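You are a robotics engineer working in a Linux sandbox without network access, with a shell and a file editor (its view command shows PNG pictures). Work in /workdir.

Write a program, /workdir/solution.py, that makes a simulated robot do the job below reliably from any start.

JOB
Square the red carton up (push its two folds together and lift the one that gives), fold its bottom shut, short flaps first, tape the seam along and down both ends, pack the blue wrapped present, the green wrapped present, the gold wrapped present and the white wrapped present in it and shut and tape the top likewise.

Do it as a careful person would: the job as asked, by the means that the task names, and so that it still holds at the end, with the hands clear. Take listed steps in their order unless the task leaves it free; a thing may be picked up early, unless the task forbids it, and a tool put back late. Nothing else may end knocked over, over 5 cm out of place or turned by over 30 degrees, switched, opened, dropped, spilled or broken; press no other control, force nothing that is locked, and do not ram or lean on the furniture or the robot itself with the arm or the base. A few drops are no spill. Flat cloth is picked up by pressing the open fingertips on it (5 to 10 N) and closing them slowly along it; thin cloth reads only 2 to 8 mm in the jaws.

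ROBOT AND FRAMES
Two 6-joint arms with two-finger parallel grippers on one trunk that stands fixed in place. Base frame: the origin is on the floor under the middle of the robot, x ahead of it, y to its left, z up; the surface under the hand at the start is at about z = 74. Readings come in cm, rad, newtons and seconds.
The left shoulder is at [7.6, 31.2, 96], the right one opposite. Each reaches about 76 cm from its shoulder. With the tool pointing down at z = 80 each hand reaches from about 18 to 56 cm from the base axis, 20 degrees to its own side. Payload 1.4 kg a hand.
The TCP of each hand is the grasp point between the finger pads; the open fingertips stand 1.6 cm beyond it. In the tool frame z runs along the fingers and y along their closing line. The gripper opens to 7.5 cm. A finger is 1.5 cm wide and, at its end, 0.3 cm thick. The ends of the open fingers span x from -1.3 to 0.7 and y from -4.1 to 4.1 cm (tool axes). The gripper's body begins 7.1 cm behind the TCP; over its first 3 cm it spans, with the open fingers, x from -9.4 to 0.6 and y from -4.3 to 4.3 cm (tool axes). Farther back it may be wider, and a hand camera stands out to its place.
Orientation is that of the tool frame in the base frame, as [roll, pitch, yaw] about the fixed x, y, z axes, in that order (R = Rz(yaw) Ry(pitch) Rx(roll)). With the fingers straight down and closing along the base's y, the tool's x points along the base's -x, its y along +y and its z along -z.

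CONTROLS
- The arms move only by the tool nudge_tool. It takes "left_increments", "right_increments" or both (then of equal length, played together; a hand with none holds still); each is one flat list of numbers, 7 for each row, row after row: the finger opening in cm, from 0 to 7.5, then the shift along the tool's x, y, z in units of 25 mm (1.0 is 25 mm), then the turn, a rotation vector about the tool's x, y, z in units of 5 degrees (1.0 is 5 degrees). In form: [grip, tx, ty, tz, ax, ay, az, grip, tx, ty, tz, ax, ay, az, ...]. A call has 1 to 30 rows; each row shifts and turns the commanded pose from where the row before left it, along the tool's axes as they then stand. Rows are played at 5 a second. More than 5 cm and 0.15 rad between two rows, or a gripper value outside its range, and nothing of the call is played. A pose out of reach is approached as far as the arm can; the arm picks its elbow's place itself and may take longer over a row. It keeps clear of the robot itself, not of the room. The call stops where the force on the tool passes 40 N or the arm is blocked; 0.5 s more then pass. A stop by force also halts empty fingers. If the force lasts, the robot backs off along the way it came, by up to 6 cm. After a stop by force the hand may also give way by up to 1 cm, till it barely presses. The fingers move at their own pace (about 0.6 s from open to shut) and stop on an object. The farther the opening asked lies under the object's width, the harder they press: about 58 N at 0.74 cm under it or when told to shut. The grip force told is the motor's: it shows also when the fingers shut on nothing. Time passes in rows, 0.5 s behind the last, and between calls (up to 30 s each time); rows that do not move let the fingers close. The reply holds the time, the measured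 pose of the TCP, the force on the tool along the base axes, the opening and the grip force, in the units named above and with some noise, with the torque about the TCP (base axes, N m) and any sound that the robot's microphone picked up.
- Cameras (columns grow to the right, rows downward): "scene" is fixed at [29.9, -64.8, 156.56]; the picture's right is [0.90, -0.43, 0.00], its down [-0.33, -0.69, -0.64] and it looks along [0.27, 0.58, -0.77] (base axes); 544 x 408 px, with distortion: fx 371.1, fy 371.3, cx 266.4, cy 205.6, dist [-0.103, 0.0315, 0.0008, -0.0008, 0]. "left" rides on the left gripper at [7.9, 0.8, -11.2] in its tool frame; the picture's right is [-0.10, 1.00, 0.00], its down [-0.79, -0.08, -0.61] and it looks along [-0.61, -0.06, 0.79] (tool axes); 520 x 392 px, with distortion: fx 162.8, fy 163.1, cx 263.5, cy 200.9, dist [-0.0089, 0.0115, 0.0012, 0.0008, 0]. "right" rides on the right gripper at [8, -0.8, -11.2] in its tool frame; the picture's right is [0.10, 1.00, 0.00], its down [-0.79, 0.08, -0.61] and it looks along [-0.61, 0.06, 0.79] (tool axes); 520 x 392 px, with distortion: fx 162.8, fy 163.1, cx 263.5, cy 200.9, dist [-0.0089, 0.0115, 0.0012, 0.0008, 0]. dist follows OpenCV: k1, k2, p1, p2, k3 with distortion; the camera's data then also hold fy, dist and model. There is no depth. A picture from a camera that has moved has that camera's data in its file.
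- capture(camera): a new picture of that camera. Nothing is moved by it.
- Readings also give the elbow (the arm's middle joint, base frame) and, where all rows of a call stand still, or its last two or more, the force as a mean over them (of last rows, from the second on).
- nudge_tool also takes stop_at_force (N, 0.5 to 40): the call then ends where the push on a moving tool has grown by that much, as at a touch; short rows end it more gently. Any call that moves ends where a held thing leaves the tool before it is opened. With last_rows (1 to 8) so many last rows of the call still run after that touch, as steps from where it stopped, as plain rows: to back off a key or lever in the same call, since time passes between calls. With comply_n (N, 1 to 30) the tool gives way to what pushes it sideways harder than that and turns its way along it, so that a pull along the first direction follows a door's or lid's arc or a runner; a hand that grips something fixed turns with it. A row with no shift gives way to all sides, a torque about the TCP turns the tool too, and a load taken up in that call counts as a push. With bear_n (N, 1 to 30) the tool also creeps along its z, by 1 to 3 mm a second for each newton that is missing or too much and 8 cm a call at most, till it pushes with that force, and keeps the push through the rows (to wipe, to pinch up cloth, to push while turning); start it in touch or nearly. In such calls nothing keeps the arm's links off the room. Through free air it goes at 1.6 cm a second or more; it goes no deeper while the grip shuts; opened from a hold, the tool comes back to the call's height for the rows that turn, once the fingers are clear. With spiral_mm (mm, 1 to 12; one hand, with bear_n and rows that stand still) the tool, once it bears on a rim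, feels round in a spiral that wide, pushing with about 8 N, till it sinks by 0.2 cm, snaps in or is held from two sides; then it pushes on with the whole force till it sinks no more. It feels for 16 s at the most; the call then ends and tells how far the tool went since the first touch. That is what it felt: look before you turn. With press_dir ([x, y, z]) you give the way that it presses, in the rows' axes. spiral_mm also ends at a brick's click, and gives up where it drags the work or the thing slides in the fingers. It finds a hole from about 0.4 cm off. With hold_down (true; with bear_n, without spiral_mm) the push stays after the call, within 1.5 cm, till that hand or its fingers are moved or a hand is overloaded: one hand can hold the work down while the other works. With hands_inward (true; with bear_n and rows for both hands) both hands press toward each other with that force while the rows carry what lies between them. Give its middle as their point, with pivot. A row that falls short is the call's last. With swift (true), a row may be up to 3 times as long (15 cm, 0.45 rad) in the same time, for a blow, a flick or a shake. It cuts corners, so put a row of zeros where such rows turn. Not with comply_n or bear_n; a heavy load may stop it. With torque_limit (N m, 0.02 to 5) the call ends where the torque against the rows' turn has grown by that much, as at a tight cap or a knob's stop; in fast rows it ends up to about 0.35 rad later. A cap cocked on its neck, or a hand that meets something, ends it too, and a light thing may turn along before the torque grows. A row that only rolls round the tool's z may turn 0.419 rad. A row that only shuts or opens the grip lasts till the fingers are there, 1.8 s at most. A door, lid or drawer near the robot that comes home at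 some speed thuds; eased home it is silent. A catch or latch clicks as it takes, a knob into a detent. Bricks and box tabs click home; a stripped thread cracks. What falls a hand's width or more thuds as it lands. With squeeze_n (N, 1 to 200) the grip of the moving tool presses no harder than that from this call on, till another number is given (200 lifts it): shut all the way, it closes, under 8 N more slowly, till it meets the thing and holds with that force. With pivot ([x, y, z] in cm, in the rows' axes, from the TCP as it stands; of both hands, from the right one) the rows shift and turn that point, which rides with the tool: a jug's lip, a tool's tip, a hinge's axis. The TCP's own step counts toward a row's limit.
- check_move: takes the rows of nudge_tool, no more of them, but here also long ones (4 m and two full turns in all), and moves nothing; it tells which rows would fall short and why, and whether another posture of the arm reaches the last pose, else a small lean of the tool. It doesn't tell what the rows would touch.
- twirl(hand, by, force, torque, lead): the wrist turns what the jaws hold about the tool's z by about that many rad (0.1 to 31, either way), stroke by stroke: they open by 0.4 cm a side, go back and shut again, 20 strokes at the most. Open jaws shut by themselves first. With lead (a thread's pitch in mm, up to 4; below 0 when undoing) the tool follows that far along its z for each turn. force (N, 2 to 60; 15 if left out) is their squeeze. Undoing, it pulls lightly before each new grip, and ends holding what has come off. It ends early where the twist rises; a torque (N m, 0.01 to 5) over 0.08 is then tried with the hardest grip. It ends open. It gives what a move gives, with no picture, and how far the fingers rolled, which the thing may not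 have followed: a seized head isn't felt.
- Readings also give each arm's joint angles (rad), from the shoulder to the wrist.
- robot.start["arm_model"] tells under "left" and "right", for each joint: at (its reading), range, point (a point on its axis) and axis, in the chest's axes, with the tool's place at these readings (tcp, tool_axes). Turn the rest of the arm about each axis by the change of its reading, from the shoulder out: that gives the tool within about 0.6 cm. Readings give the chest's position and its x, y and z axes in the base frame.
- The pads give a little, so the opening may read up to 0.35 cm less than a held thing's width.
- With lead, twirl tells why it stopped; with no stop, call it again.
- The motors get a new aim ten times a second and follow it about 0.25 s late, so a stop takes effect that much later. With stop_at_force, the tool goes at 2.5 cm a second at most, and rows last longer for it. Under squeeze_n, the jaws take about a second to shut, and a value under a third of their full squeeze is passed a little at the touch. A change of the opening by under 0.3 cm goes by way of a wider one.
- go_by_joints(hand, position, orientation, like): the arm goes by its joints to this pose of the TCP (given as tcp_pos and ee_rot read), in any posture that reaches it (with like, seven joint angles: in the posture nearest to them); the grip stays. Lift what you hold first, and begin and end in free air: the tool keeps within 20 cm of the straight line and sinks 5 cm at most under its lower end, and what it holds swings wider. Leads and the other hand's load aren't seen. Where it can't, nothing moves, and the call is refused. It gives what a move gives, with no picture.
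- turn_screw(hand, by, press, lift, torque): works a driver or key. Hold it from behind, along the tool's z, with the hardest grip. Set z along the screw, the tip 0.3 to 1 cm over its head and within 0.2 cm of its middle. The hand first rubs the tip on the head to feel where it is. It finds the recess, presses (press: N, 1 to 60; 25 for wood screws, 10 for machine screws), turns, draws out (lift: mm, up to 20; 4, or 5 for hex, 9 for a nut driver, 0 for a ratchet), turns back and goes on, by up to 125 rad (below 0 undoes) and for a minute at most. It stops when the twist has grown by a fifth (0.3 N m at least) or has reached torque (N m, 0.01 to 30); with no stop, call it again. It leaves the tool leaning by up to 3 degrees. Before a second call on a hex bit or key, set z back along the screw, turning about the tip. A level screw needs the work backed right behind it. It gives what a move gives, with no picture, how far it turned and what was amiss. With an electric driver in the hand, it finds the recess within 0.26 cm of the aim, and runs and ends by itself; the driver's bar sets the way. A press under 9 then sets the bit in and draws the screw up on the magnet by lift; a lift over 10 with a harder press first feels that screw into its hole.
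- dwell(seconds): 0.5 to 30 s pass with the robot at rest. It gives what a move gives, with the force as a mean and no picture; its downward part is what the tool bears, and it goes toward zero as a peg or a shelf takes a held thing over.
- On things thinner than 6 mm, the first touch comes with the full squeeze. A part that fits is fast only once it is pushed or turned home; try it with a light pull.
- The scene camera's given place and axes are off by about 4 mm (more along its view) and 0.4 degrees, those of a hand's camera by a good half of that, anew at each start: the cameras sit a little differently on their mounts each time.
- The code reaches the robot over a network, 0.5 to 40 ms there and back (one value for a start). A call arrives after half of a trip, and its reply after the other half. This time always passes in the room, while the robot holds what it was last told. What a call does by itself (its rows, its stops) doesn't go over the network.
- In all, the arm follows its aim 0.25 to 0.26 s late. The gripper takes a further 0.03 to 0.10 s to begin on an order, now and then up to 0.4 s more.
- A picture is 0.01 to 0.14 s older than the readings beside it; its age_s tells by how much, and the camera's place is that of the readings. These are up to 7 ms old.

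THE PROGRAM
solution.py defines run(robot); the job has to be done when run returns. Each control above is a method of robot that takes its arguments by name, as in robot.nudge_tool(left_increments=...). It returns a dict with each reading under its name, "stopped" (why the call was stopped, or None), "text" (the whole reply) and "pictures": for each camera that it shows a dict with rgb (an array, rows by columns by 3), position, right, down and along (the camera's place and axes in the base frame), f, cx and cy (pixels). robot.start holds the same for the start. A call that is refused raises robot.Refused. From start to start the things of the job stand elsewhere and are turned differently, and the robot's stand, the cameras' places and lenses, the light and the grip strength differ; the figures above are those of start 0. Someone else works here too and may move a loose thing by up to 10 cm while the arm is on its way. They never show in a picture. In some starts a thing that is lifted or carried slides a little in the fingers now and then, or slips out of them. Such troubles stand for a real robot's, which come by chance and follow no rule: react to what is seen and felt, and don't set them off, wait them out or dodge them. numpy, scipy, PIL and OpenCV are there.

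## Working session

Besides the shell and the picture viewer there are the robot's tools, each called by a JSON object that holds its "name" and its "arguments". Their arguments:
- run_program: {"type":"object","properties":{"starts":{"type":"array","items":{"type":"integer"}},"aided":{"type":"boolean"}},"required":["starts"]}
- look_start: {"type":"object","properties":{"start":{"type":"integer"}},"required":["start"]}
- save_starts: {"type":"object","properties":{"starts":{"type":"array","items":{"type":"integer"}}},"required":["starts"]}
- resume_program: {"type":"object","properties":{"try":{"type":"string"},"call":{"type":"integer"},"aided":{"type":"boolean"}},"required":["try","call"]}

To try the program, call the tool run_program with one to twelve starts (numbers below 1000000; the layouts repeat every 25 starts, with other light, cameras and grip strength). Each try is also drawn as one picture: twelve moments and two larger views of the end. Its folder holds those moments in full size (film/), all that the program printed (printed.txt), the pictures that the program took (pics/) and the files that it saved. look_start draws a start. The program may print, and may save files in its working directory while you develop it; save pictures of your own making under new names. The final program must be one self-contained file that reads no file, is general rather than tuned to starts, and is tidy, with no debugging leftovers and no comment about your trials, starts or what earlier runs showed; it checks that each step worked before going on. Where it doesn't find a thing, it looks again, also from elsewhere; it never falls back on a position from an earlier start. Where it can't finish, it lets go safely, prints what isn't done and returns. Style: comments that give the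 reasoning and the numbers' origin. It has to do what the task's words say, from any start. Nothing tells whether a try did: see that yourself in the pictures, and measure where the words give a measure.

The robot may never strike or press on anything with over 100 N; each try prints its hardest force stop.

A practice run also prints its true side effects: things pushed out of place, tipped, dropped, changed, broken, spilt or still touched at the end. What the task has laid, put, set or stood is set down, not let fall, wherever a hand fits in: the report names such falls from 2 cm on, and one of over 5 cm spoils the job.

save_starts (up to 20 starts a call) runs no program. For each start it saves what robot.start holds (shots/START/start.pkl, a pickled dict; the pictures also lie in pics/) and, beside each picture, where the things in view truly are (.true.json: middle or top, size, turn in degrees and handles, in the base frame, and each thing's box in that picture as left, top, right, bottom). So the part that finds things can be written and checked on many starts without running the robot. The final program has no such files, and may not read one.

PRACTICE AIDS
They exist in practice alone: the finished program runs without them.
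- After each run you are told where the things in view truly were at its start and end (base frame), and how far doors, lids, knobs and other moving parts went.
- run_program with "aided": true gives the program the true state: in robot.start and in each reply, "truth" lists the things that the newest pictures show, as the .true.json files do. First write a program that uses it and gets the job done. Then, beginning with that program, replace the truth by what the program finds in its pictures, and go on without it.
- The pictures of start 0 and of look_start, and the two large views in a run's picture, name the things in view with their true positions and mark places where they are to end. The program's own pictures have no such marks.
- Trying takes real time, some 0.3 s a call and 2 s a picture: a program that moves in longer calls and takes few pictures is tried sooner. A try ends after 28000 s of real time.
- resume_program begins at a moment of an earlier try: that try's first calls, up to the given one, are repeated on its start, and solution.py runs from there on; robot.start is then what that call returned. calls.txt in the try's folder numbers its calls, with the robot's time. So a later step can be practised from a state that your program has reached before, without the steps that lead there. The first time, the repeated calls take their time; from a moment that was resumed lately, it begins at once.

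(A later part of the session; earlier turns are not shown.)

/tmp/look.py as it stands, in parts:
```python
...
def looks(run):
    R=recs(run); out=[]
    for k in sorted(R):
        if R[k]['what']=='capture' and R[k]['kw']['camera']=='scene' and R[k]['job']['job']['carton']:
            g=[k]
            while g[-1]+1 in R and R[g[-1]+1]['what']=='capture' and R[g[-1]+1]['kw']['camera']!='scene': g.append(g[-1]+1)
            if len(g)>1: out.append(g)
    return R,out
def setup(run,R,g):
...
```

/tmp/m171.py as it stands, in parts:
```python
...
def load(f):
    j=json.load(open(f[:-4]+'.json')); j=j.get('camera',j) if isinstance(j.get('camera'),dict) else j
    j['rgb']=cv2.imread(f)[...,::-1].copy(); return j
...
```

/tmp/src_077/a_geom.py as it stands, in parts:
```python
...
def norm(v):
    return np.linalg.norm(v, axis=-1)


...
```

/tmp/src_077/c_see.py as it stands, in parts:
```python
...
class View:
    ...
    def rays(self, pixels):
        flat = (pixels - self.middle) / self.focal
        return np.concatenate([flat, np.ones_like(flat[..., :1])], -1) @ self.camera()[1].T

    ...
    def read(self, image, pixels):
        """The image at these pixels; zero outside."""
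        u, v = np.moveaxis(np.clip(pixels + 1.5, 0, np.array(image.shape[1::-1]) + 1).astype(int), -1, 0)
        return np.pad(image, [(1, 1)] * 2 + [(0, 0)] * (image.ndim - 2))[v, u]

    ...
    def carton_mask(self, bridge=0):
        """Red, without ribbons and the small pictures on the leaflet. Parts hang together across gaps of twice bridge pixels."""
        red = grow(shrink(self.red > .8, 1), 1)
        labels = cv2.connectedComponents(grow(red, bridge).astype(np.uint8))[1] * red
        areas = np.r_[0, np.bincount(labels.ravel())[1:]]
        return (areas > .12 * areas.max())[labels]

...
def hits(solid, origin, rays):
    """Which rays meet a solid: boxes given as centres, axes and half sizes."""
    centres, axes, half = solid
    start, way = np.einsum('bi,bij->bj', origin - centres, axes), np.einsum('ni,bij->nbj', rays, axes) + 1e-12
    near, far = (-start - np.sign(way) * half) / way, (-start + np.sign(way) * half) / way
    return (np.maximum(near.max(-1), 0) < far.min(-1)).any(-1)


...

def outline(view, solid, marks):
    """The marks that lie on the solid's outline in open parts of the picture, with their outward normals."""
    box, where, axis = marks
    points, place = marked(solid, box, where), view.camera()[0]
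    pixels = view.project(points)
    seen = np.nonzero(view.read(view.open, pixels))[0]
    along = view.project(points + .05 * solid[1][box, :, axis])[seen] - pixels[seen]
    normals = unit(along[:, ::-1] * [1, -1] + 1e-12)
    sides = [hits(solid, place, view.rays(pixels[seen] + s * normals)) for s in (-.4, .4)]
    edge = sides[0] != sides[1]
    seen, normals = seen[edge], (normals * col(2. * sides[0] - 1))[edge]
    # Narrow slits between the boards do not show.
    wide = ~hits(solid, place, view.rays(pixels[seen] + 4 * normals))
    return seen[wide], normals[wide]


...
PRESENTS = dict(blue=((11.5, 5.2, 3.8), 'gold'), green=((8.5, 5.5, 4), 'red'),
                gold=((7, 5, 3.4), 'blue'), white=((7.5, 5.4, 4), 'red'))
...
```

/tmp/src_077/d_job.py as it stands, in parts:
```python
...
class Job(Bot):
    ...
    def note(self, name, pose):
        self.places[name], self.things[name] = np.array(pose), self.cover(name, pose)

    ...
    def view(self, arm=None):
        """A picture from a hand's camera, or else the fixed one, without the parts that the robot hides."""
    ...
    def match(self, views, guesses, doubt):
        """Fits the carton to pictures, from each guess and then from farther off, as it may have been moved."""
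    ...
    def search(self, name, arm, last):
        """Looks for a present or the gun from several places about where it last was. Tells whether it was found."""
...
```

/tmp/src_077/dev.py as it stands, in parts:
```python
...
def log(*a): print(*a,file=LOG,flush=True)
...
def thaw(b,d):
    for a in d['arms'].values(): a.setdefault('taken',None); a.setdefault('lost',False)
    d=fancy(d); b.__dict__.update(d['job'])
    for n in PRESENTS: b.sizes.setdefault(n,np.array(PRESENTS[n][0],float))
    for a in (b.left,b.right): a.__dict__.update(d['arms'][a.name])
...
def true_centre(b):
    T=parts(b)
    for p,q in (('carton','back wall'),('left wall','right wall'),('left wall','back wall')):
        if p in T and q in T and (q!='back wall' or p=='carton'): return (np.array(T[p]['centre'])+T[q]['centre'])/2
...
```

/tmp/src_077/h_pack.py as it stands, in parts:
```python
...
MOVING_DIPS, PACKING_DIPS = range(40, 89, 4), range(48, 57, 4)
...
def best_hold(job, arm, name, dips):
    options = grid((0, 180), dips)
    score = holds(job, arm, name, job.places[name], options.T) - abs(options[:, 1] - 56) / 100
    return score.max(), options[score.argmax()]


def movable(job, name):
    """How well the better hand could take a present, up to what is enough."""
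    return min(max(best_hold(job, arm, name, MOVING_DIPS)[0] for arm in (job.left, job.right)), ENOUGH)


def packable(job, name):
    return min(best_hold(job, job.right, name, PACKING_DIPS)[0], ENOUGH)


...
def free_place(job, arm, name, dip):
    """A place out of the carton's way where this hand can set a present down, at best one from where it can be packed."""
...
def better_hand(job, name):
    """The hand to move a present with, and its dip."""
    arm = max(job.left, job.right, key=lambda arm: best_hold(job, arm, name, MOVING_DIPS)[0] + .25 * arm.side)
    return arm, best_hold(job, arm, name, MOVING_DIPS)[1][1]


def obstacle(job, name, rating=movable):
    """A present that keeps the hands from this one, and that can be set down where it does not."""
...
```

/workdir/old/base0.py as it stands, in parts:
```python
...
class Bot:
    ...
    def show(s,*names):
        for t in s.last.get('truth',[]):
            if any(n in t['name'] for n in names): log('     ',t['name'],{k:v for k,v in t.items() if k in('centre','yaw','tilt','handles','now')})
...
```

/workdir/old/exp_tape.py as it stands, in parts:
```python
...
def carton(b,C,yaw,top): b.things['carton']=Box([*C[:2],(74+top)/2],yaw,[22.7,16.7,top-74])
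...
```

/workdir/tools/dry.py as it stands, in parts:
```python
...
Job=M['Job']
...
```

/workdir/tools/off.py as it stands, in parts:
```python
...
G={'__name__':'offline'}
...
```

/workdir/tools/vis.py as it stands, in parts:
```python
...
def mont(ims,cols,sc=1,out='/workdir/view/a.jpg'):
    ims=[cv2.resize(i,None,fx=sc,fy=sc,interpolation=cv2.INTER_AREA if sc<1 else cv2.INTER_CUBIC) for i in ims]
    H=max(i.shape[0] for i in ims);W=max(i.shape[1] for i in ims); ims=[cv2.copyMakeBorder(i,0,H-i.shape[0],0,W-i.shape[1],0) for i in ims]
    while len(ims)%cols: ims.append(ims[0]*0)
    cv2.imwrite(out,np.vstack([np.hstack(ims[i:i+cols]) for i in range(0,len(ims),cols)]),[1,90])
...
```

View /workdir/view/a.jpg

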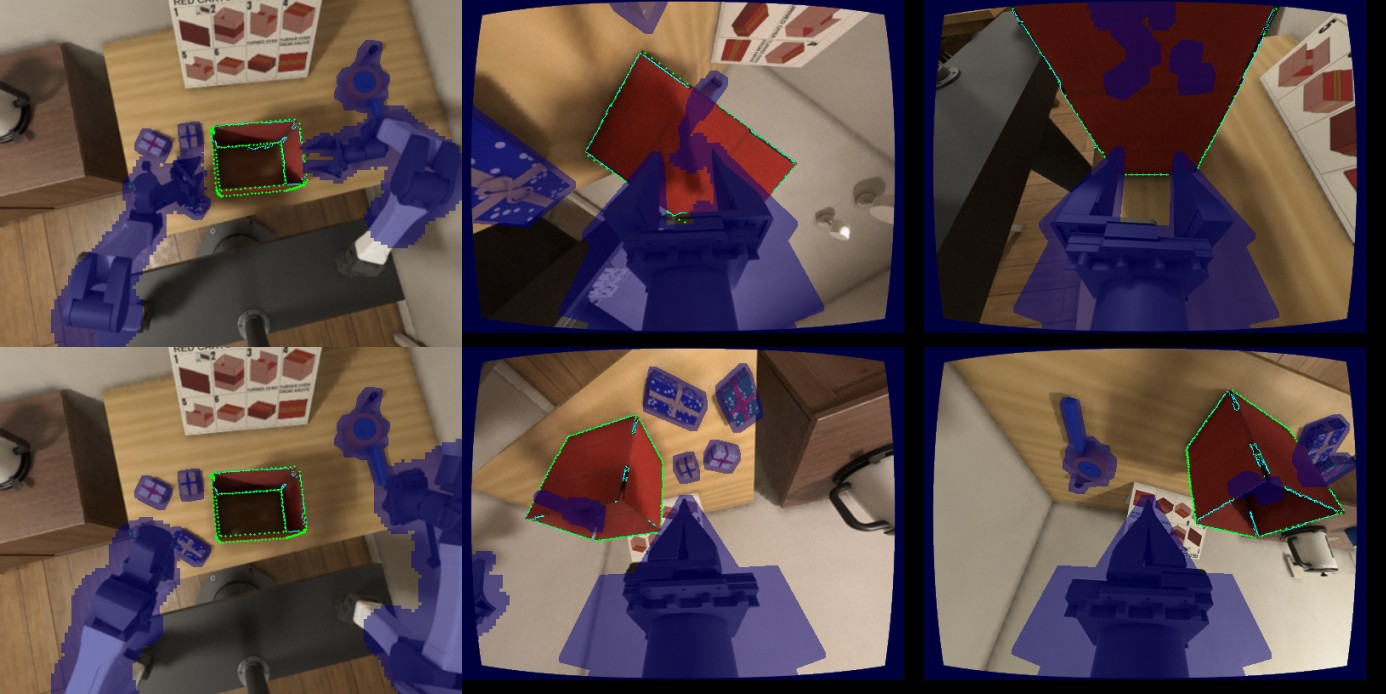

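```bash
cd /workdir; cat > /tmp/look2.py <<'E'
import sys; sys.path.insert(0,'/tmp')
from look import *
src=open('/workdir/src/c_see.py').read(); a=src.index('def outline'); b=src.index('def fit'); base=src[a:b]
def use(th):
    exec(base.replace("+ 4 * normals))","+ 4 * normals))"+(" & hits(solid, place, view.rays(pixels[seen] - %g * normals))"%th if th else '')),off.G)
run=sys.argv[1]; R,L=looks(run)
for g in L[::int(sys.argv[2])]:
    line='%s %4d '%(run[-3:],g[0])
    for th in (0,4,6):
        use(th); j,views=setup(run,R,g); j.robot.last=R[g[-1]]; C=true_centre(j)
        sh,c,e=j.match(views,[j.carton,*j.guesses],np.r_[2,2,6,3,8*((j.carton.upper>0)&(j.carton.upper<90)),np.zeros(4)])
        line+=' | q%.2f e%.2f'%(sh,norm((c.centre-C)[:2]) if C is not None else -1)
    print(line,flush=True)
E
export OMP_NUM_THREADS=1 OPENBLAS_NUM_THREADS=1; (timeout 200 python3 /tmp/look2.py 078_start171 2 > /tmp/l1.txt 2>&1 &) ; timeout 200 python3 /tmp/look2.py 078_start170 3 > /tmp/l2.txt 2>&1; sleep 5; cat /tmp/l1.txt /tmp/l2.txt
```

```text
171    7  | q0.87 e0.11 | q0.87 e0.11 | q0.87 e0.11
171   14  | q0.87 e0.33 | q0.87 e0.33 | q0.87 e0.33
171   38  | q0.78 e0.30 | q0.78 e0.30 | q0.79 e0.30
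171   51  | q0.43 e0.22 | q0.45 e0.22 | q0.48 e0.20
171   65  | q0.50 e0.28 | q0.54 e0.28 | q0.55 e0.28
170    7  | q0.88 e0.16 | q0.88 e0.16 | q0.88 e0.16
170   48  | q0.85 e0.28 | q0.85 e0.28 | q0.86 e0.28
170   77  | q0.83 e0.23 | q0.84 e0.23 | q0.84 e0.23
170   95  | q0.81 e0.69 | q0.82 e0.66 | q0.82 e0.68
170  126  | q0.66 e0.48 | q0.66 e0.48 | q0.68 e0.50
170  167  | q0.73 e0.63 | q0.74 e0.62 | q0.74 e0.62
170  184  | q0.68 e0.59 | q0.69 e0.60 | q0.70 e0.61
170  236  | q0.69 e0.44 | q0.78 e0.49 | q0.76 e0.56
170  310  | q0.77 e0.46 | q0.77 e0.46 | q0.77 e0.46
170  330  | q0.73 e0.38 | q0.73 e0.38 | q0.73 e0.38
170  348  | q0.72 e0.50 | q0.72 e0.50 | q0.72 e0.50
170  398  | q0.79 e0.48 | q0.80 e0.48 | q0.79 e0.48
170  456  | q0.78 e0.42 | q0.78 e0.41 | q0.78 e0.42
170  479  | q0.76 e0.46 | q0.76 e0.46 | q0.76 e0.46
170  538  | q0.81 e0.44 | q0.81 e0.44 | q0.81 e0.44
170  568  | q0.82 e0.41 | q0.83 e0.41 | q0.84 e0.41
170  618  | q0.83 e0.49 | q0.87 e0.49 | q0.86 e0.49
170  702  | q0.77 e0.37 | q0.78 e0.37 | q0.78 e0.37
```

```bash
cd /workdir; cat > /tmp/z.py <<'E'
import sys; sys.path.insert(0,'/tmp')
from look import *
run='078_start171'; R,L=looks(run); g=[g for g in L if 107 in g][0]; j,views=setup(run,R,g); v=views[0]
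sl=np.s_[130:240,235:375]
ims=[v.rgb[sl][...,::-1].astype(np.uint8)*1, cv2.cvtColor(np.clip(v.red[sl]*200,0,255).astype(np.uint8),cv2.COLOR_GRAY2BGR)]+[cv2.cvtColor((m[sl]*255).astype(np.uint8),cv2.COLOR_GRAY2BGR) for m in (v.red>.8,v.carton_mask(3))]
mont(ims,4,2.4); print(v.red[205:230,300].round(2)); print(v.rgb[205:230,300].round().astype(int).tolist())
E
python3 /tmp/z.py
```

```text
[0.68 0.69 0.69 0.69 0.7  0.73 0.75 0.73 0.7  0.67 0.66 0.65 0.66 0.63 0.47 0.41 0.54 0.76 0.9  0.92 0.83 0.67 0.48 0.37 0.33]
[[50, 24, 12], [48, 23, 12], [47, 23, 11], [47, 23, 11], [46, 22, 11], [43, 20, 8], [42, 18, 7], [42, 19, 8], [44, 21, 9], [45, 22, 10], [44, 22, 10], [45, 22, 12], [44, 22, 12], [40, 19, 8], [57, 35, 20], [100, 73, 56], [94, 53, 38], [98, 43, 31], [104, 40, 32], [101, 38, 31], [92, 38, 29], [79, 39, 26], [72, 45, 28], [69, 48, 29], [69, 49, 30]]
```

View /workdir/view/a.jpg

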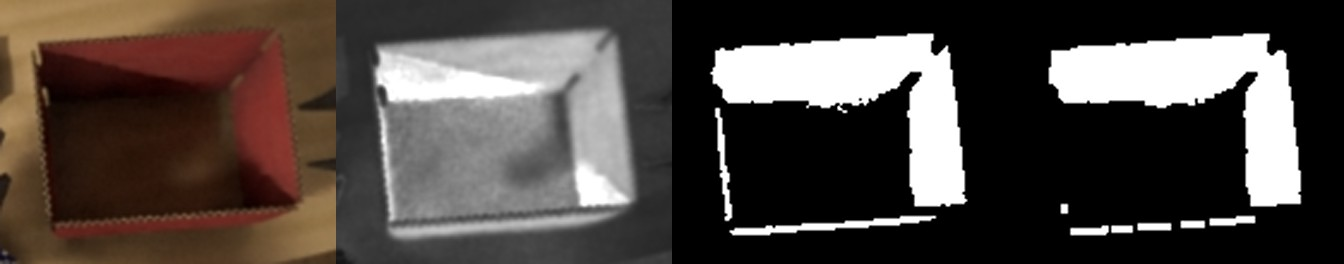

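```bash
cd /workdir; sed -i 's/for th in (0,4,6)/for th in (0,8,10)/' /tmp/look2.py; export OMP_NUM_THREADS=1 OPENBLAS_NUM_THREADS=1; (timeout 250 python3 /tmp/look2.py 078_start171 1 > /tmp/l1.txt 2>&1; timeout 150 python3 /tmp/look2.py 078_start164 3 >> /tmp/l1.txt 2>&1 ) & timeout 300 python3 /tmp/look2.py 078_start167 2 > /tmp/l2.txt 2>&1; wait; paste /tmp/l1.txt /tmp/l2.txt
```

```text
171    7  | q0.87 e0.11 | q0.88 e0.11 | q0.88 e0.11	167    7  | q0.86 e0.18 | q0.86 e0.18 | q0.87 e0.18
171   10  | q0.90 e0.23 | q0.90 e0.23 | q0.90 e0.23	167   84  | q0.80 e0.29 | q0.80 e0.29 | q0.81 e0.29
171   14  | q0.87 e0.33 | q0.87 e0.33 | q0.87 e0.33	167  136  | q0.83 e0.38 | q0.83 e0.38 | q0.84 e0.38
171   32  | q0.75 e0.31 | q0.76 e0.31 | q0.76 e0.31	167  170  | q0.75 e0.42 | q0.76 e0.42 | q0.76 e0.42
171   38  | q0.78 e0.30 | q0.80 e0.30 | q0.79 e0.30	167  189  | q0.88 e0.12 | q0.89 e0.12 | q0.90 e0.12
171   44  | q0.77 e0.32 | q0.78 e0.32 | q0.78 e0.32	167  212  | q0.58 e0.51 | q0.58 e0.51 | q0.58 e0.51
171   51  | q0.43 e0.22 | q0.56 e0.19 | q0.57 e0.20	167  224  | q0.84 e0.31 | q0.84 e0.31 | q0.85 e0.31
171   59  | q0.60 e0.38 | q0.72 e0.35 | q0.73 e0.34	167  237  | q0.74 e0.29 | q0.77 e0.29 | q0.76 e0.29
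171   65  | q0.50 e0.28 | q0.62 e0.28 | q0.63 e0.28	167  251  | q0.83 e0.34 | q0.83 e0.34 | q0.83 e0.34
171   74  | q0.59 e0.34 | q0.71 e0.33 | q0.71 e0.33	167  287  | q0.78 e0.18 | q0.78 e0.18 | q0.78 e0.18
171   79  | q0.45 e0.27 | q0.58 e0.27 | q0.60 e0.30	167  325  | q0.62 e0.63 | q0.69 e0.62 | q0.68 e0.64
171   87  | q0.60 e0.35 | q0.72 e0.33 | q0.73 e0.33	167  395  | q0.75 e0.14 | q0.76 e0.14 | q0.75 e0.14
171   92  | q0.47 e0.32 | q0.59 e0.32 | q0.61 e0.32	167  407  | q0.70 e0.22 | q0.70 e0.20 | q0.71 e0.20
171  100  | q0.60 e0.34 | q0.72 e0.34 | q0.73 e0.34	167  419  | q0.72 e0.35 | q0.72 e0.36 | q0.73 e0.35
171  105  | q0.41 e0.26 | q0.56 e0.26 | q0.57 e0.22	167  432  | q0.75 e0.45 | q0.75 e0.45 | q0.75 e0.45
171  113  | q0.60 e0.36 | q0.72 e0.35 | q0.73 e0.35	167  446  | q0.74 e0.20 | q0.74 e0.21 | q0.74 e0.21
171  118  | q0.43 e0.28 | q0.56 e0.28 | q0.58 e0.28	167  483  | q0.75 e0.24 | q0.76 e0.24 | q0.76 e0.24
171  126  | q0.60 e0.36 | q0.71 e0.35 | q0.73 e0.36	167  518  | q0.72 e0.08 | q0.72 e0.13 | q0.72 e0.07
171  132  | q0.45 e0.23 | q0.57 e0.23 | q0.59 e0.22	167  543  | q0.66 e0.18 | q0.67 e0.18 | q0.66 e0.18
164    7  | q0.81 e0.60 | q0.82 e0.60 | q0.82 e0.60	167  557  | q0.67 e0.23 | q0.69 e0.18 | q0.69 e0.24
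164   51  | q0.81 e0.54 | q0.82 e0.54 | q0.82 e0.54	167  605  | q0.71 e0.21 | q0.72 e0.30 | q0.70 e0.29
164   71  | q0.79 e0.48 | q0.80 e0.48 | q0.78 e0.48	167  630  | q0.76 e0.12 | q0.77 e0.13 | q0.77 e0.13
164   91  | q0.76 e0.57 | q0.76 e0.57 | q0.76 e0.57	167  651  | q0.67 e0.23 | q0.73 e0.22 | q0.72 e0.22
164  141  | q0.81 e0.48 | q0.83 e0.47 | q0.83 e0.47	167  683  | q0.83 e0.29 | q0.83 e0.29 | q0.83 e0.29
164  237  | q0.70 e0.63 | q0.70 e0.63 | q0.70 e0.62	167  705  | q0.84 e0.45 | q0.84 e0.45 | q0.84 e0.45
164  256  | q0.75 e0.17 | q0.75 e0.17 | q0.75 e0.17	
164  275  | q0.74 e0.44 | q0.75 e0.44 | q0.75 e0.44	
164  307  | q0.78 e0.45 | q0.79 e0.45 | q0.79 e0.45	
164  351  | q0.66 e0.36 | q0.66 e0.38 | q0.66 e0.38	
164  402  | q0.68 e0.63 | q0.68 e0.63 | q0.67 e0.63	
164  427  | q0.77 e0.44 | q0.78 e0.44 | q0.78 e0.44	
164  514  | q0.81 e0.62 | q0.81 e0.62 | q0.81 e0.62	
164  544  | q0.68 e0.39 | q0.78 e0.38 | q0.78 e0.38	
164  591  | q0.63 e0.36 | q0.71 e0.37 | q0.71 e0.37	
```

```bash
cd /workdir; grep -n "Narrow slits" -A2 src/c_see.py; grep -n "share < least" -B4 -A2 src/d_job.py
```

```text
144:    # Narrow slits between the boards do not show.
145-    wide = ~hits(solid, place, view.rays(pixels[seen] + 4 * normals))
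146-    return seen[wide], normals[wide]
150-            self.hide_things(view)
151-        ajar = (self.carton.upper > 0) & (self.carton.upper < 90)
152-        doubt = np.r_[shift, shift, 3 * shift, rack, np.maximum(8 * ajar, flaps), np.zeros(4)]
153-        share, carton, errors = self.match(views, [self.carton, *self.guesses], doubt)
154:        if share < least:
155-            raise Trouble('the carton is not as expected')
156-        self.expect(carton)
```

```bash
cd /workdir; python3 - <<'E'
def sub(f,a,b):
    s=open(f).read(); assert s.count(a)==1,(f,a,s.count(a)); open(f,'w').write(s.replace(a,b))
sub('src/c_see.py',"""    # Narrow slits between the boards do not show.
    wide = ~hits(solid, place, view.rays(pixels[seen] + 4 * normals))
""","""    # Narrow slits between the boards do not show. Nor does a board that is seen edge on: its cut edge and the blur take 9 pixels.
    wide = ~hits(solid, place, view.rays(pixels[seen] + 4 * normals)) & hits(solid, place, view.rays(pixels[seen] - 9 * normals))
""")
sub('src/d_job.py',"""        if share < least:
""","""        # Deep shade may hide a part of the outline for good, so less will do once an action has failed twice.
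        if share < least * (.8 if self.variety else 1):
""")
E
cat > /tmp/fd.py <<'E'
import sys,re; sys.path.insert(0,'/workdir/tools')
# every logged find of a present among several stances, with the truth where known
import glob,pickle,numpy as np
SZ=dict(blue=11.5,green=8.5,gold=7,white=7.5)
for d in sorted(glob.glob('/workdir/runs/078_*')+glob.glob('/workdir/runs/07[0-6]_*')):
    try: L=open(d+'/log.txt').read().split('\n')
    except: continue
    i=0
    while i<len(L)-2:
        m=[re.match(r'   find (blue|green|gold|white) (\S+) (\S+)',l) for l in L[i:i+3]]
        if all(m) and len({x[1] for x in m})==1 and 'survey' not in [l for l in L[:i] if l.startswith('==')][-1]:
            s=[float(x[3]) for x in m]
            if max(s)>.4 and (np.argmax(s)>0 or s[0]-max(s[1:])<.08):
                nxt=[l for l in L[i:i+40] if re.search(r'(took|pulled|tipped).* T ',l)]
                print(d[14:],m[0][1],' '.join('%s:%s'%(x[2],x[3]) for x in m),'->',re.search(r'T \S+ t\S+',nxt[0])[0] if nxt and re.search(r'T \S+ t\S+',nxt[0]) else '')
            i+=3
        else: i+=1
E
python3 /tmp/fd.py | cut -c1-170 | head -70
```

```text
072_start138 gold 66.6,10.6,150.1:0.40 63.0,11.7,53.1:0.55 62.1,11.3,144.3:0.69 -> T 55.0,13.4,77.5/137 t90
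072_start138 gold 63.0,10.2,142.5:0.48 62.3,10.8,52.0:0.55 61.5,11.2,141.3:0.67 -> T 55.0,13.4,77.5/137 t90
072_start138 gold 66.0,9.7,55.0:0.43 62.8,11.2,50.9:0.58 61.7,11.1,140.6:0.70 -> T 55.0,13.4,77.5/137 t90
072_start138 gold 58.6,11.7,50.5:0.50 56.0,13.3,51.2:0.59 54.7,13.0,142.9:0.79 -> T 55.0,13.4,77.5/137 t90
072_start138 gold 58.4,13.4,51.6:0.39 55.9,14.1,49.5:0.56 54.8,13.5,140.5:0.72 -> T 51.4,12.0,77.5/-163 t90
072_start138 gold 53.3,11.4,2.1:0.54 52.0,11.4,94.7:0.57 51.2,11.7,5.3:0.83 -> T 51.4,12.0,77.5/-163 t90
072_start138 gold 49.7,9.1,5.3:0.22 51.9,10.3,102.7:0.58 51.2,11.6,6.5:0.75 -> T 49.3,16.7,77.5/108 t90
072_start138 gold 51.6,14.5,64.1:0.52 49.5,15.7,63.1:0.65 49.2,16.5,152.6:0.82 -> T 49.3,16.7,77.5/108 t90
072_start138 gold 52.5,16.8,67.2:0.48 49.9,17.3,67.2:0.63 49.0,16.8,156.1:0.81 -> T 47.3,15.5,77.5/21 t90
072_start138 gold 49.1,15.3,-0.3:0.57 47.9,15.2,89.2:0.62 47.0,15.3,-2.2:0.84 -> T 47.3,15.5,77.5/21 t90
072_start138 gold 49.7,13.0,84.8:0.42 47.5,14.2,82.5:0.57 47.1,15.3,-2.1:0.78 -> T 45.8,19.3,77.5/66 t90
072_start138 gold 48.6,16.8,53.8:0.54 46.1,18.5,54.5:0.65 45.7,19.2,145.8:0.83 -> T 45.8,19.3,77.5/66 t90
072_start138 gold 49.0,19.5,57.6:0.41 46.5,20.0,56.1:0.57 45.6,19.4,145.8:0.74 -> T 42.1,17.2,77.5/-63 t90
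072_start138 gold 43.8,17.0,-0.9:0.56 42.5,16.8,88.8:0.66 41.7,17.0,0.8:0.86 -> T 42.1,17.2,77.5/-63 t90
072_start138 gold 44.3,15.0,83.8:0.43 42.3,16.1,86.5:0.58 41.8,17.2,-2.6:0.77 -> T 38.9,21.4,77.5/179 t90
072_start138 gold 41.2,19.3,78.5:0.47 39.0,20.6,80.0:0.58 38.7,21.4,-9.1:0.78 -> T 38.9,21.4,77.5/179 t90
072_start138 gold 42.2,27.6,81.5:0.20 39.9,25.5,58.8:0.20 38.9,22.4,165.8:0.42 -> T 35.4,15.6,77.5/78 t90
072_start138 gold 38.1,20.3,84.8:0.33 36.4,18.5,67.7:0.37 35.3,16.3,164.5:0.51 -> T 35.4,15.6,77.5/78 t90
072_start138 gold 37.5,18.8,77.1:0.33 36.0,17.4,75.1:0.61 35.5,15.9,169.9:0.65 -> T 31.7,9.3,77.5/113 t90
072_start138 gold 33.3,12.1,80.8:0.39 31.8,11.1,75.3:0.71 31.3,9.8,-6.2:0.66 -> T 31.7,9.3,77.5/113 t90
072_start138 gold 33.0,15.6,85.8:0.28 32.4,12.9,84.3:0.30 32.1,9.9,-9.2:0.49 -> 
072_start138 gold 33.0,5.6,79.7:0.40 31.8,7.3,90.1:0.67 31.5,8.9,-5.8:0.72 -> 
072_start142 gold 66.4,-4.5,24.8:0.27 65.0,-4.9,114.1:0.43 63.1,-5.4,24.7:0.38 -> T 62.2,-6.3,75.7/23 t0
072_start142 gold 62.2,-7.1,121.7:0.43 65.6,-8.9,151.2:0.42 63.6,-7.9,55.2:0.45 -> T 56.1,-8.7,75.7/20 t0
072_start142 gold 62.2,-6.4,24.0:0.45 64.7,-5.2,113.5:0.47 63.4,-5.8,21.7:0.55 -> T 56.1,-8.7,75.7/20 t0
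072_start142 gold 62.3,-6.5,24.8:0.52 64.8,-5.6,114.3:0.45 63.6,-5.8,22.2:0.52 -> T 56.1,-8.7,75.7/20 t0
072_start143 blue 51.2,4.5,164.0:0.73 49.4,2.3,9.1:0.89 47.7,1.5,13.9:0.35 -> T 49.4,2.1,75.9/-170 t0
073_start138 gold 56.9,12.5,46.5:0.32 56.2,12.7,41.4:0.39 55.2,13.2,132.4:0.42 -> T 51.5,12.0,77.5/168 t90
073_start138 gold 57.9,13.6,51.2:0.39 55.7,14.2,52.0:0.57 54.7,13.6,140.4:0.72 -> T 51.5,12.0,77.5/168 t90
073_start138 gold 53.3,11.5,-0.1:0.52 52.0,11.5,94.2:0.56 51.3,11.8,2.4:0.81 -> T 51.5,12.0,77.5/168 t90
073_start138 gold 62.8,24.0,158.6:0.01 51.4,13.1,88.8:0.36 51.3,11.8,0.5:0.42 -> T 51.5,19.9,76.5/90 t90
073_start138 gold 51.3,20.2,89.9:0.27 51.0,19.8,92.3:0.90 51.0,19.4,1.4:0.91 -> T 51.5,19.9,76.5/90 t90
073_start138 gold 56.9,19.4,82.5:0.43 51.4,19.7,93.1:0.73 50.0,19.5,3.5:0.50 -> T 55.9,19.9,75.7/90 t0
073_start138 gold 58.0,20.1,92.0:0.41 51.4,19.9,91.7:0.69 49.6,19.9,3.9:0.46 -> T 55.9,19.9,75.7/90 t0
075_start150 gold 62.3,9.9,54.5:0.81 58.6,13.4,16.5:0.81 61.4,13.3,105.8:0.28 -> 
075_start156 green 61.9,19.0,108.3:0.64 57.9,19.6,135.4:0.62 75.0,22.3,18.2:0.00 -> 
078_start164 gold 66.6,8.4,54.3:0.73 62.4,12.9,48.7:0.69 67.5,11.3,137.4:0.46 -> T 61.2,13.5,75.7/48 t0
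078_start164 gold 57.2,16.0,14.2:0.39 59.7,16.6,101.0:0.40 58.5,16.4,12.1:0.47 -> T 55.5,18.9,75.7/-20 t0
078_start167 gold 65.5,-4.7,15.7:0.25 63.8,-5.5,99.2:0.41 62.0,-5.1,14.2:0.37 -> T 61.7,-5.8,75.7/14 t0
078_start167 gold 63.3,-6.1,27.2:0.39 62.9,-6.3,118.5:0.45 62.0,-6.7,30.3:0.52 -> T 59.9,-6.8,75.7/12 t0
078_start167 gold 58.5,-8.2,26.9:0.40 60.9,-7.0,117.4:0.39 60.0,-7.6,24.9:0.48 -> T 54.9,-3.7,75.7/24 t0
078_start167 gold 56.6,-2.8,19.4:0.33 56.2,-2.9,113.5:0.36 55.1,-3.3,23.4:0.43 -> T 51.9,1.9,75.7/21 t0
```

```bash
cd /workdir; awk '/^== blue/{p=1} /^== green/{p=0} p' runs/078_start164/log.txt | grep -E "find|RETRY|took|inside" | cut -c1-110 | head -50; ls runs/077_start170/pics/*.png | sed 's/.*\///; s/.png//' | tail -112 | tr '\n' ' '
```

```text
   find blue 52.5,6.7,10.5 0.83
298 took blue gap 5.20 52.5,6.7,10.5 T 51.8,6.3,75.9/11 t0 T 44.2,-13.6,79.2/15 r90 bb90 lb90 rb90
301 RETRY the blue present has slipped from the hand ['pack2368', 'travel410', 'play310'] T 44.2,-13.6,79.2/15
   inside blue 0 176 189
   find blue 55.0,7.8,24.6 0.87
   find blue 53.9,8.1,21.4 0.31
   find blue 49.9,8.7,107.2 0.20
   find blue 36.5,-7.1,25.0 0.01
   find blue 56.5,-0.0,29.7 0.00
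   find blue 62.5,-10.0,69.7 0.00
   find blue 54.9,7.6,23.6 0.88
   find blue 53.4,7.4,24.4 0.40
   find blue 54.9,7.8,23.6 0.34
322 took blue gap 0.00 54.9,7.6,23.6 T 45.9,2.8,75.9/24 t0 T 44.2,-13.6,79.2/15 r90 bb90 fb90 rb90
322 RETRY the hand missed the blue present ['pack2336', 'move_present2291', 'take_present2083', 'grasp980'] T 
   find blue 46.8,2.8,24.3 0.40
   find blue 46.5,2.7,23.9 0.24
   find blue 44.2,3.6,7.2 0.11
333 RETRY the blue present cannot be reached ['pack2336', 'move_present2291', 'take_present2074', 'hold2070'] 
   find blue 46.4,3.3,23.1 0.79
   find blue 44.9,2.7,24.4 0.41
   find blue 46.3,3.0,20.1 0.24
348 took blue gap 5.20 46.4,3.3,23.1 T 45.9,2.6,75.9/23 t0 T 44.2,-13.6,79.2/15 r90 bb90 lb90 rb90
   inside blue 180 180 189
101_left 102_right 108_scene 109_left 110_right 115_scene 116_left 117_right 125_scene 126_left 127_right 131_scene 132_left 133_right 151_scene 152_left 153_right 173_scene 174_left 175_right 186_scene 187_left 188_right 190_right 202_scene 203_left 204_right 207_right 208_scene 210_right 212_right 213_scene 226_right 231_right 235_right 238_scene 239_left 245_scene 246_left 310_scene 311_left 312_right 315_right 316_scene 319_scene 320_left 321_right 325_scene 326_left 327_right 332_scene 333_left 334_right 338_scene 339_left 340_right 345_scene 346_left 347_right 350_scene 351_left 352_right 358_scene 359_left 360_right 363_scene 364_left 365_right 372_scene 373_left 374_right 377_left 390_left 404_left 410_scene 411_left 412_right 415_left 428_left 442_left 448_scene 449_left 450_right 453_left 466_left 479_left 486_scene 487_left 488_right 491_left 501_scene 502_left 503_right 506_left 508_left 510_left 511_scene 517_scene 518_left 519_right 522_left 525_left 530_left 533_left 546_left 560_left 566_scene 567_left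 568_right 571_left 584_left 597_left 
```

```bash
cd /workdir; cat > /tmp/p170.py <<'E'
import sys; sys.path.insert(0,'/workdir/tools')
from vis import *
import matplotlib; matplotlib.use('Agg')
E
python3 -c "import matplotlib" 2>&1; cat > /tmp/p170.py <<'E'
import sys; sys.path.insert(0,'/workdir/tools')
from vis import *
off.G['log']=print
M=pickle.load(open('/workdir/runs/078_start170/marks.pkl','rb'))
def job(step):
    n,d,st=M[step]
    class P: start=st; n=0; last=st
    j=Job(P()); thaw(j,d); return j
j=job('blue'); print('front',j.front,'side',j.side,'work',j.work,j.places,j.carton.centre,j.carton.yaw)
for n,p in dict(blue=(58.9,7.8,-15),green=(37.4,7.6,31),gold=(48.1,3.4,149),white=(60.1,-.9,-8)).items(): j.note(n,np.array(p,float))
for n in PRESENTS: print(n,'mov %.2f pack %.2f'%(movable(j,n),packable(j,n)), best_hold(j,j.right,n,PACKING_DIPS),best_hold(j,j.left,n,MOVING_DIPS))
arm,dip=better_hand(j,'blue'); print(arm.name,dip); del j.things['blue']; print(free_place(j,arm,'blue',dip)); j.note('blue',j.places['blue'])
print('obstacle',obstacle(j,'blue',packable))
E
python3 /tmp/p170.py; grep -E "==|pick (hold|place)|took (blue|gr|go|wh)" runs/078_start170/log.txt | cut -c1-90 | sed -n 1,32p; cat tools/mc.sh; wc -l tools/mc.py tools/dry.py
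```

```text
Traceback (most recent call last):
  File "<string>", line 1, in <module>
    import matplotlib
ModuleNotFoundError: No module named 'matplotlib'
front 25.28861576041399 side 14.55 work [ 41.5 -16.  -35. ] {'leaflet': array([ 70.92, -22.03,  -0.95]), 'gun': array([ 36.22, -68.07,  19.95]), 'blue': array([48.79, 10.5 , 15.  ]), 'green': array([37.79,  7.8 , 30.5 ]), 'gold': array([ 50.29,   3.  , -15.  ]), 'white': array([60.41, -0.58, -8.05])} [ 41.57 -16.04  79.22] 13.193782900605076
blue mov 0.15 pack -2.13 (np.float64(-2.1268401089087083), array([ 0., 48.])) (np.float64(1.0), array([ 0., 56.]))
green mov 0.15 pack 0.15 (np.float64(1.0), array([ 0., 56.])) (np.float64(1.0), array([ 0., 56.]))
gold mov 0.15 pack 0.15 (np.float64(0.9523139002491126), array([180.,  52.])) (np.float64(1.0), array([180.,  56.]))
white mov 0.15 pack 0.15 (np.float64(0.577919135295748), array([ 0., 48.])) (np.float64(0.49319373760302593), array([ 0., 48.]))
left 56.0
   pick place blue 0.84 0.77 [48.79 10.5   0.  ] 5
[48.79 10.5   0.  ]
obstacle None
== survey 0 t0
== clear 11 t10
   pick hold gold left 1.00 [180.  56.]
   pick hold gold left 1.00 [180.  56.]
18 took gold gap 4.98 49.9,-0.1,151.9 T 48.6,0.0,75.7/151 t0 T 51.1,-33.3,74.7/-82 r2 
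   pick place gold 1.68 1.10 [ 50.29   3.   -15.  ] 15
   pick hold blue left 1.00 [180.  56.]
   pick hold blue left 1.00 [180.  56.]
31 took blue gap 5.18 37.3,-4.4,155.0 T 36.2,-4.0,75.9/-25 t0 T 51.1,-33.3,74.7/-82 r2 
   pick place blue 1.12 1.10 [48.79 10.5  15.  ] 4
== square 37 t47
== turn1 79 t121
== swivel 91 t148
== shut 106 t174
== lock 123 t227
== long 143 t266
== tape 211 t441
   pick hold_aside left 0.79 [ -5. -80.  46.]
== turn2a 306 t580
== turn2 319 t604
== turn3 332 t634
== face 345 t660
== blue 359 t678
   pick hold blue right 0.96 [ 0. 52.]
   pick hold blue right 0.82 [ 0. 52.]
366 took blue gap 5.23 48.6,10.8,11.2 T 47.8,10.4,75.9/14 t0 T 41.0,-16.2,79.2/13 r90 fb90
== green 382 t713
   pick hold green right 1.00 [ 0. 56.]
   pick hold green right 1.00 [ 0. 56.]
389 took green gap 5.48 37.3,7.9,27.2 T 36.9,7.2,76.0/27 t0 T 41.1,-16.4,79.2/13 r90 fb90 
   pick hold green right 1.00 [ 0. 56.]
   pick hold green right 1.00 [ 0. 56.]
#!/bin/bash
# mc.sh seed n mode
cd /workdir; cat src/[a-z]_*.py src/dev.py src/exp.py > solution.py; export OMP_NUM_THREADS=1 OPENBLAS_NUM_THREADS=1
(tools/mc.py $1 $2 $3 > /tmp/a.txt 2>&1 & tools/mc.py $(($1+$2)) $2 $3 > /tmp/b.txt 2>&1; wait); cat /tmp/a.txt /tmp/b.txt > /tmp/mc.txt
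echo "ok $(grep -c ' ok ' /tmp/mc.txt) of $(wc -l < /tmp/mc.txt), slides $(grep -c ' S ' /tmp/mc.txt)"; grep -vE '^[0-9]+ L[0-9]+ ok [^<]*$' /tmp/mc.txt | sed 's/the //g; s/present //g' | cut -c1-170
  47 tools/mc.py
  37 tools/dry.py
  84 total
```

```bash
cd /workdir; python3 - <<'E'
import cv2,numpy as np
fs=['377_left','390_left','404_left','506_left']
d='runs/077_start170/pics/'
import glob
early=sorted(glob.glob(d+'0[0-4]*_left.png')); print(early)
ims=[cv2.imread(f) for f in early[2:4]]+[cv2.imread(d+f+'.png') for f in fs]
ims=[cv2.resize(i,(460,346)) for i in ims]
cv2.imwrite('view/a.jpg',np.vstack([np.hstack(ims[:3]),np.hstack(ims[3:])]))
E
```

```text
['runs/077_start170/pics/000_left.png', 'runs/077_start170/pics/004_left.png', 'runs/077_start170/pics/011_left.png', 'runs/077_start170/pics/015_left.png', 'runs/077_start170/pics/031_left.png']
```

View /workdir/view/a.jpg

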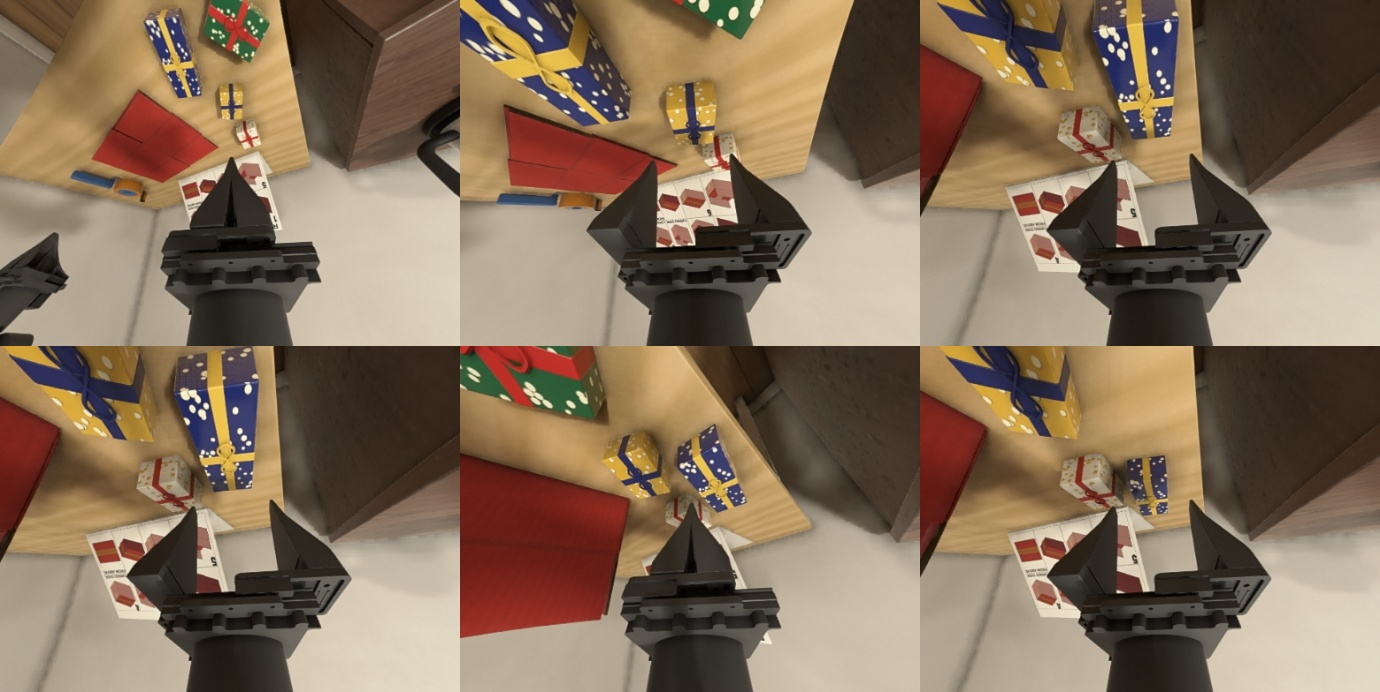

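```bash
cd /workdir; cat tools/mc.py tools/dry_patch.py; grep -n "def footprint_room" -A12 src/e_square.py
```

```text
#!/usr/bin/env python3
"""mc.py seed0 n [mode] : presents only, with random disturbances"""
import sys; A=sys.argv[1:]; sys.argv=sys.argv[:1]
src=open('/workdir/tools/dry.py').read(); exec(src[:src.index('def one(f)')].replace("os.chdir('/tmp/dry')","os.makedirs('/tmp/mc%s'%A[0],exist_ok=True); os.chdir('/tmp/mc%s'%A[0])"))
globals().update({k:v for k,v in M.items() if k not in('Fake','M','A','sys','__name__')})
S=pickle.load(open('/workdir/view/surveys.pkl','rb')); L={}
for k in S: L[k%25]=S[k]
for f in sorted(glob.glob('/workdir/runs/06[3-9]_*/marks.pkl')):
    m=pickle.load(open(f,'rb'))
    if 'clear' in m and 'survey' in m: L[int(f.split('start')[1].split('/')[0])%25]=m['clear'][1:]
keys=sorted(L); mode=A[2] if len(A)>2 else 'none'
_take=M['take_present']
def take(job,arm,name,dips):
    if (name,job.phase)==job.victim:
        job.victim=None; p0=job.places[name]; L_,W,H=PRESENTS[name][0]
        if mode=='slip': job.sizes[name]=np.array([[L_,W,H],[L_,H,W],[H,W,L_]][job.rng.integers(3)],float)
        for _ in range(500):
            p=p0+np.r_[az(job.rng.uniform(0,360))[:2]*job.rng.uniform(4,10),job.rng.uniform(-90,90) if mode=='slip' else job.rng.uniform(-15,15)]
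            C=job.cover(name,p)[0].corners()
            if footprint_room(job,p[None],job.sizes[name][:2]/2,(name,))[0]>.5 and job.things['carton'][0].distance(np.vstack([C,(C+np.roll(C,2,0))/2])).min()>.7 and C[:,0].min()>job.front and C[:,1].max()<job.side and min(norm(p[:2]-[6,30]),norm(p[:2]-[6,-30]))<66: job.note(name,p); break
        job.count.append('!'); log('moved',name,p,job.sizes[name]); raise Trouble('moved')
    r=_take(job,arm,name,dips); job.count.append(name[:2] if name[0]=='g' else name[0]); return r
M['take_present']=take
_sw=M['swivel']
def sw(job,*a): job.count.append('S'); return _sw(job,*a)
M['swivel']=sw
def att(job,f,*a):
    for k in range(3):
        try: return f(job,*a)
        except Trouble as e:
            log('RETRY',e)
            if str(e)!='moved': job.count.append('<%s>'%e)
            if k==2: raise
            M['let_go'](job)
for seed in range(int(A[0]),int(A[0])+int(A[1])):
    k=keys[seed%len(keys)]; f=Fake(*L[k],'clear'); tap=M['Tap'](f); job=Job(tap); tap.bot=job; f.setup(job); job.count=[]; job.rng=np.random.default_rng(seed); t0=time.time(); log('####',seed)
    job.victim=None if mode=='none' else (list(PRESENTS)[job.rng.integers(4)],'pack' if job.rng.random()<.7 else 'clear')
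    try:
        job.phase='clear'; att(job,M['clear_table']); job.overlook(); job.phase='pack'; job.count.append('|')
        if job.victim: job.victim=(job.victim[0],'pack')
        for n in PRESENTS:
            if n in('blue','gold'):
                job.overlook(); job.wanted=packing_pose(job); job.expect(Carton([*(job.wanted+job.rng.normal(0,[.4,.4,2])),90,0,0,0,0,90,90,90,90],STANDING,job.table))
            att(job,M['pack'],n)
        res='ok'
    except Trouble as e: res='FAIL'; log('places',{n:job.places[n] for n in job.places},job.carton.numbers[:3])
    print(seed,'L%d'%k,res,' '.join(job.count)[:200],'%.0fs'%(time.time()-t0),flush=True)
_route=Bot.route
def why(s,arm,q,gap):
    c,r=arm.balls(q,gap); out=[('table',c[:,2]-s.table-r)]+[(k,b.distance(c)-r) for k,bs in {**s.things,'stand':STAND}.items() for b in bs]
    o=s.other(arm); out+=[('arm%d'%i,norm(c-a)-b-r) for i,(a,b) in enumerate(zip(*o.balls(o.joints(),o.grip)))]
    k,d=min(out,key=lambda x:x[1].min()); return '%s/ball%d %.1f'%(k,d.argmin(),d.min())
def route(s,arm,goal,gap,least):
    try: return _route(s,arm,goal,gap,least)
    except Trouble: log('DRY route',[why(s,arm,mix(arm.joints(),goal,t),gap) for t in (0,.2,.4,.6,.7,.8,.9,1)]); raise
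Bot.route=route
_choose=Bot.choose
def choose(s,arm,options,poses,gap,ignore=(),cost=0,room=2.):
    sc=s.rate(arm,poses(*options.T),gap,ignore,room); k=np.argmax(sc-cost)
    if sc[k]<.4:
        T=s.things; s.things={a:b for a,b in T.items() if a not in ignore}
        log('DRY why',*['[m%.2f %s]'%(m,why(s,arm,q,gap)) for q,m in [arm.angles(x-R@arm.at,R) for x,R,*_ in poses(*options[k])]]); s.things=T
    return _choose(s,arm,options,poses,gap,ignore,cost,room)
Bot.choose=choose
_spy=lambda s,name,arm: setattr(arm,'dry_gap',2.1 if name=='gun' else s.sizes[name][1])
Job.spy=_spy
_go=Roller.go
def go(s,along,above,slope,*a,**k):
    x,z=_go(s,along,above,slope,*a,**k); s.job.heard='snap' if 49<slope<73 and above<0 else 'rip'
    return (x-1.5 if above>1 and x>12 and slope==74 else x),(z-1.5 if along<-11 and z>0 else z)
Roller.go=go
_amove=Arm.move
def amove(a,x=None,R=None,grip=None,force=O,step=3.,**k):
    f=sys._getframe(1)
    if f.f_code.co_name=='pull_in' and force is not O:
        job,name=a.bot,f.f_locals['name']; d=unit(x-a.aimed()); p=job.places[name].copy(); S=job.sizes[name]; c=a.aimed()+1.6*d
        job.count.append('P')
        if S[2]>6:
            flat=abs(az(p[2])@d)>.7; e=az(p[2]+90*(not flat)); e=e*np.sign(e@d); L,W,H=PRESENTS[name][0]
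            job.sizes[name]=np.array([L,W,H] if flat else [L,H,W]); p=np.r_[p[:2]+e[:2]*(L/2+2),azimuth(e)]
        else:
            c2=(S[0]**2+S[1]**2)/12; r=np.r_[c[:2]-p[:2],0]
            for _ in range(9):
                t=np.cross(Z,r)[:2]; F=np.linalg.solve(np.eye(2)+np.outer(t,t)/c2,d[:2]*.5); w=np.degrees(t@F/c2)
                new=p+np.r_[F,w]
                if min(footprint_room(job,new[None],S[:2]/2,(name,))[0],.1+min(job.things['carton'][0].distance(job.cover(name,new)[0].corners())))<0: break
                p=new; r=rot(Z,w)@r
        job.note(name,p)
    return _amove(a,x,R,grip,force,step,**k)
Arm.move=amove
Job.count=[]
def attempt(job,action,*a):
    if job.gun_up<0: flip_gun(job)
    return action(job,*a)
def check_tape(job): job.overlook()
def seen_inside(job,name): job.travel(job.right, *in_carton(job, SIDES[name], 56, 2, 2.5, FLAP + 6)); return True
_release=Job.release
def release(s,arm,gap): _release(s,arm,gap); arm.dry_gap=0
Job.release=release
def hub_in_hand(job): return np.ones(3,bool)
9:def footprint_room(job, poses, half, ignore=()):
10-    """How far a rectangle on the table, at each of these poses, keeps from the things."""
11-    rim = np.vstack([grid(np.linspace(-1, 1, 13), (-1, 1), [0]), grid((-1, 1), np.linspace(-1, 1, 9), [0])]) * [*half, 0]
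12-    turns, middles = rot(Z, poses[:, 2]), job.spot(poses.T, 2)[:, None]
13-    room = np.full(len(poses), 20.)
14-    for box in job.boxes(('carton', *ignore)):
15-        inside = abs((box.centre - middles) @ turns)[:, 0, :2] - half
16-        room = np.minimum(room, np.minimum(box.distance(middles + rim @ np.swapaxes(turns, 1, 2)).min(1), inside.max(1) + 20 * (inside.max(1) > 0)))
17-    return room
18-
19-
20-def at_fold(job, arm, pose, along, lean, angles):
21-    """A hand's fingertips at its fold, as the right fold rises about the crease 16 cm from it.
```

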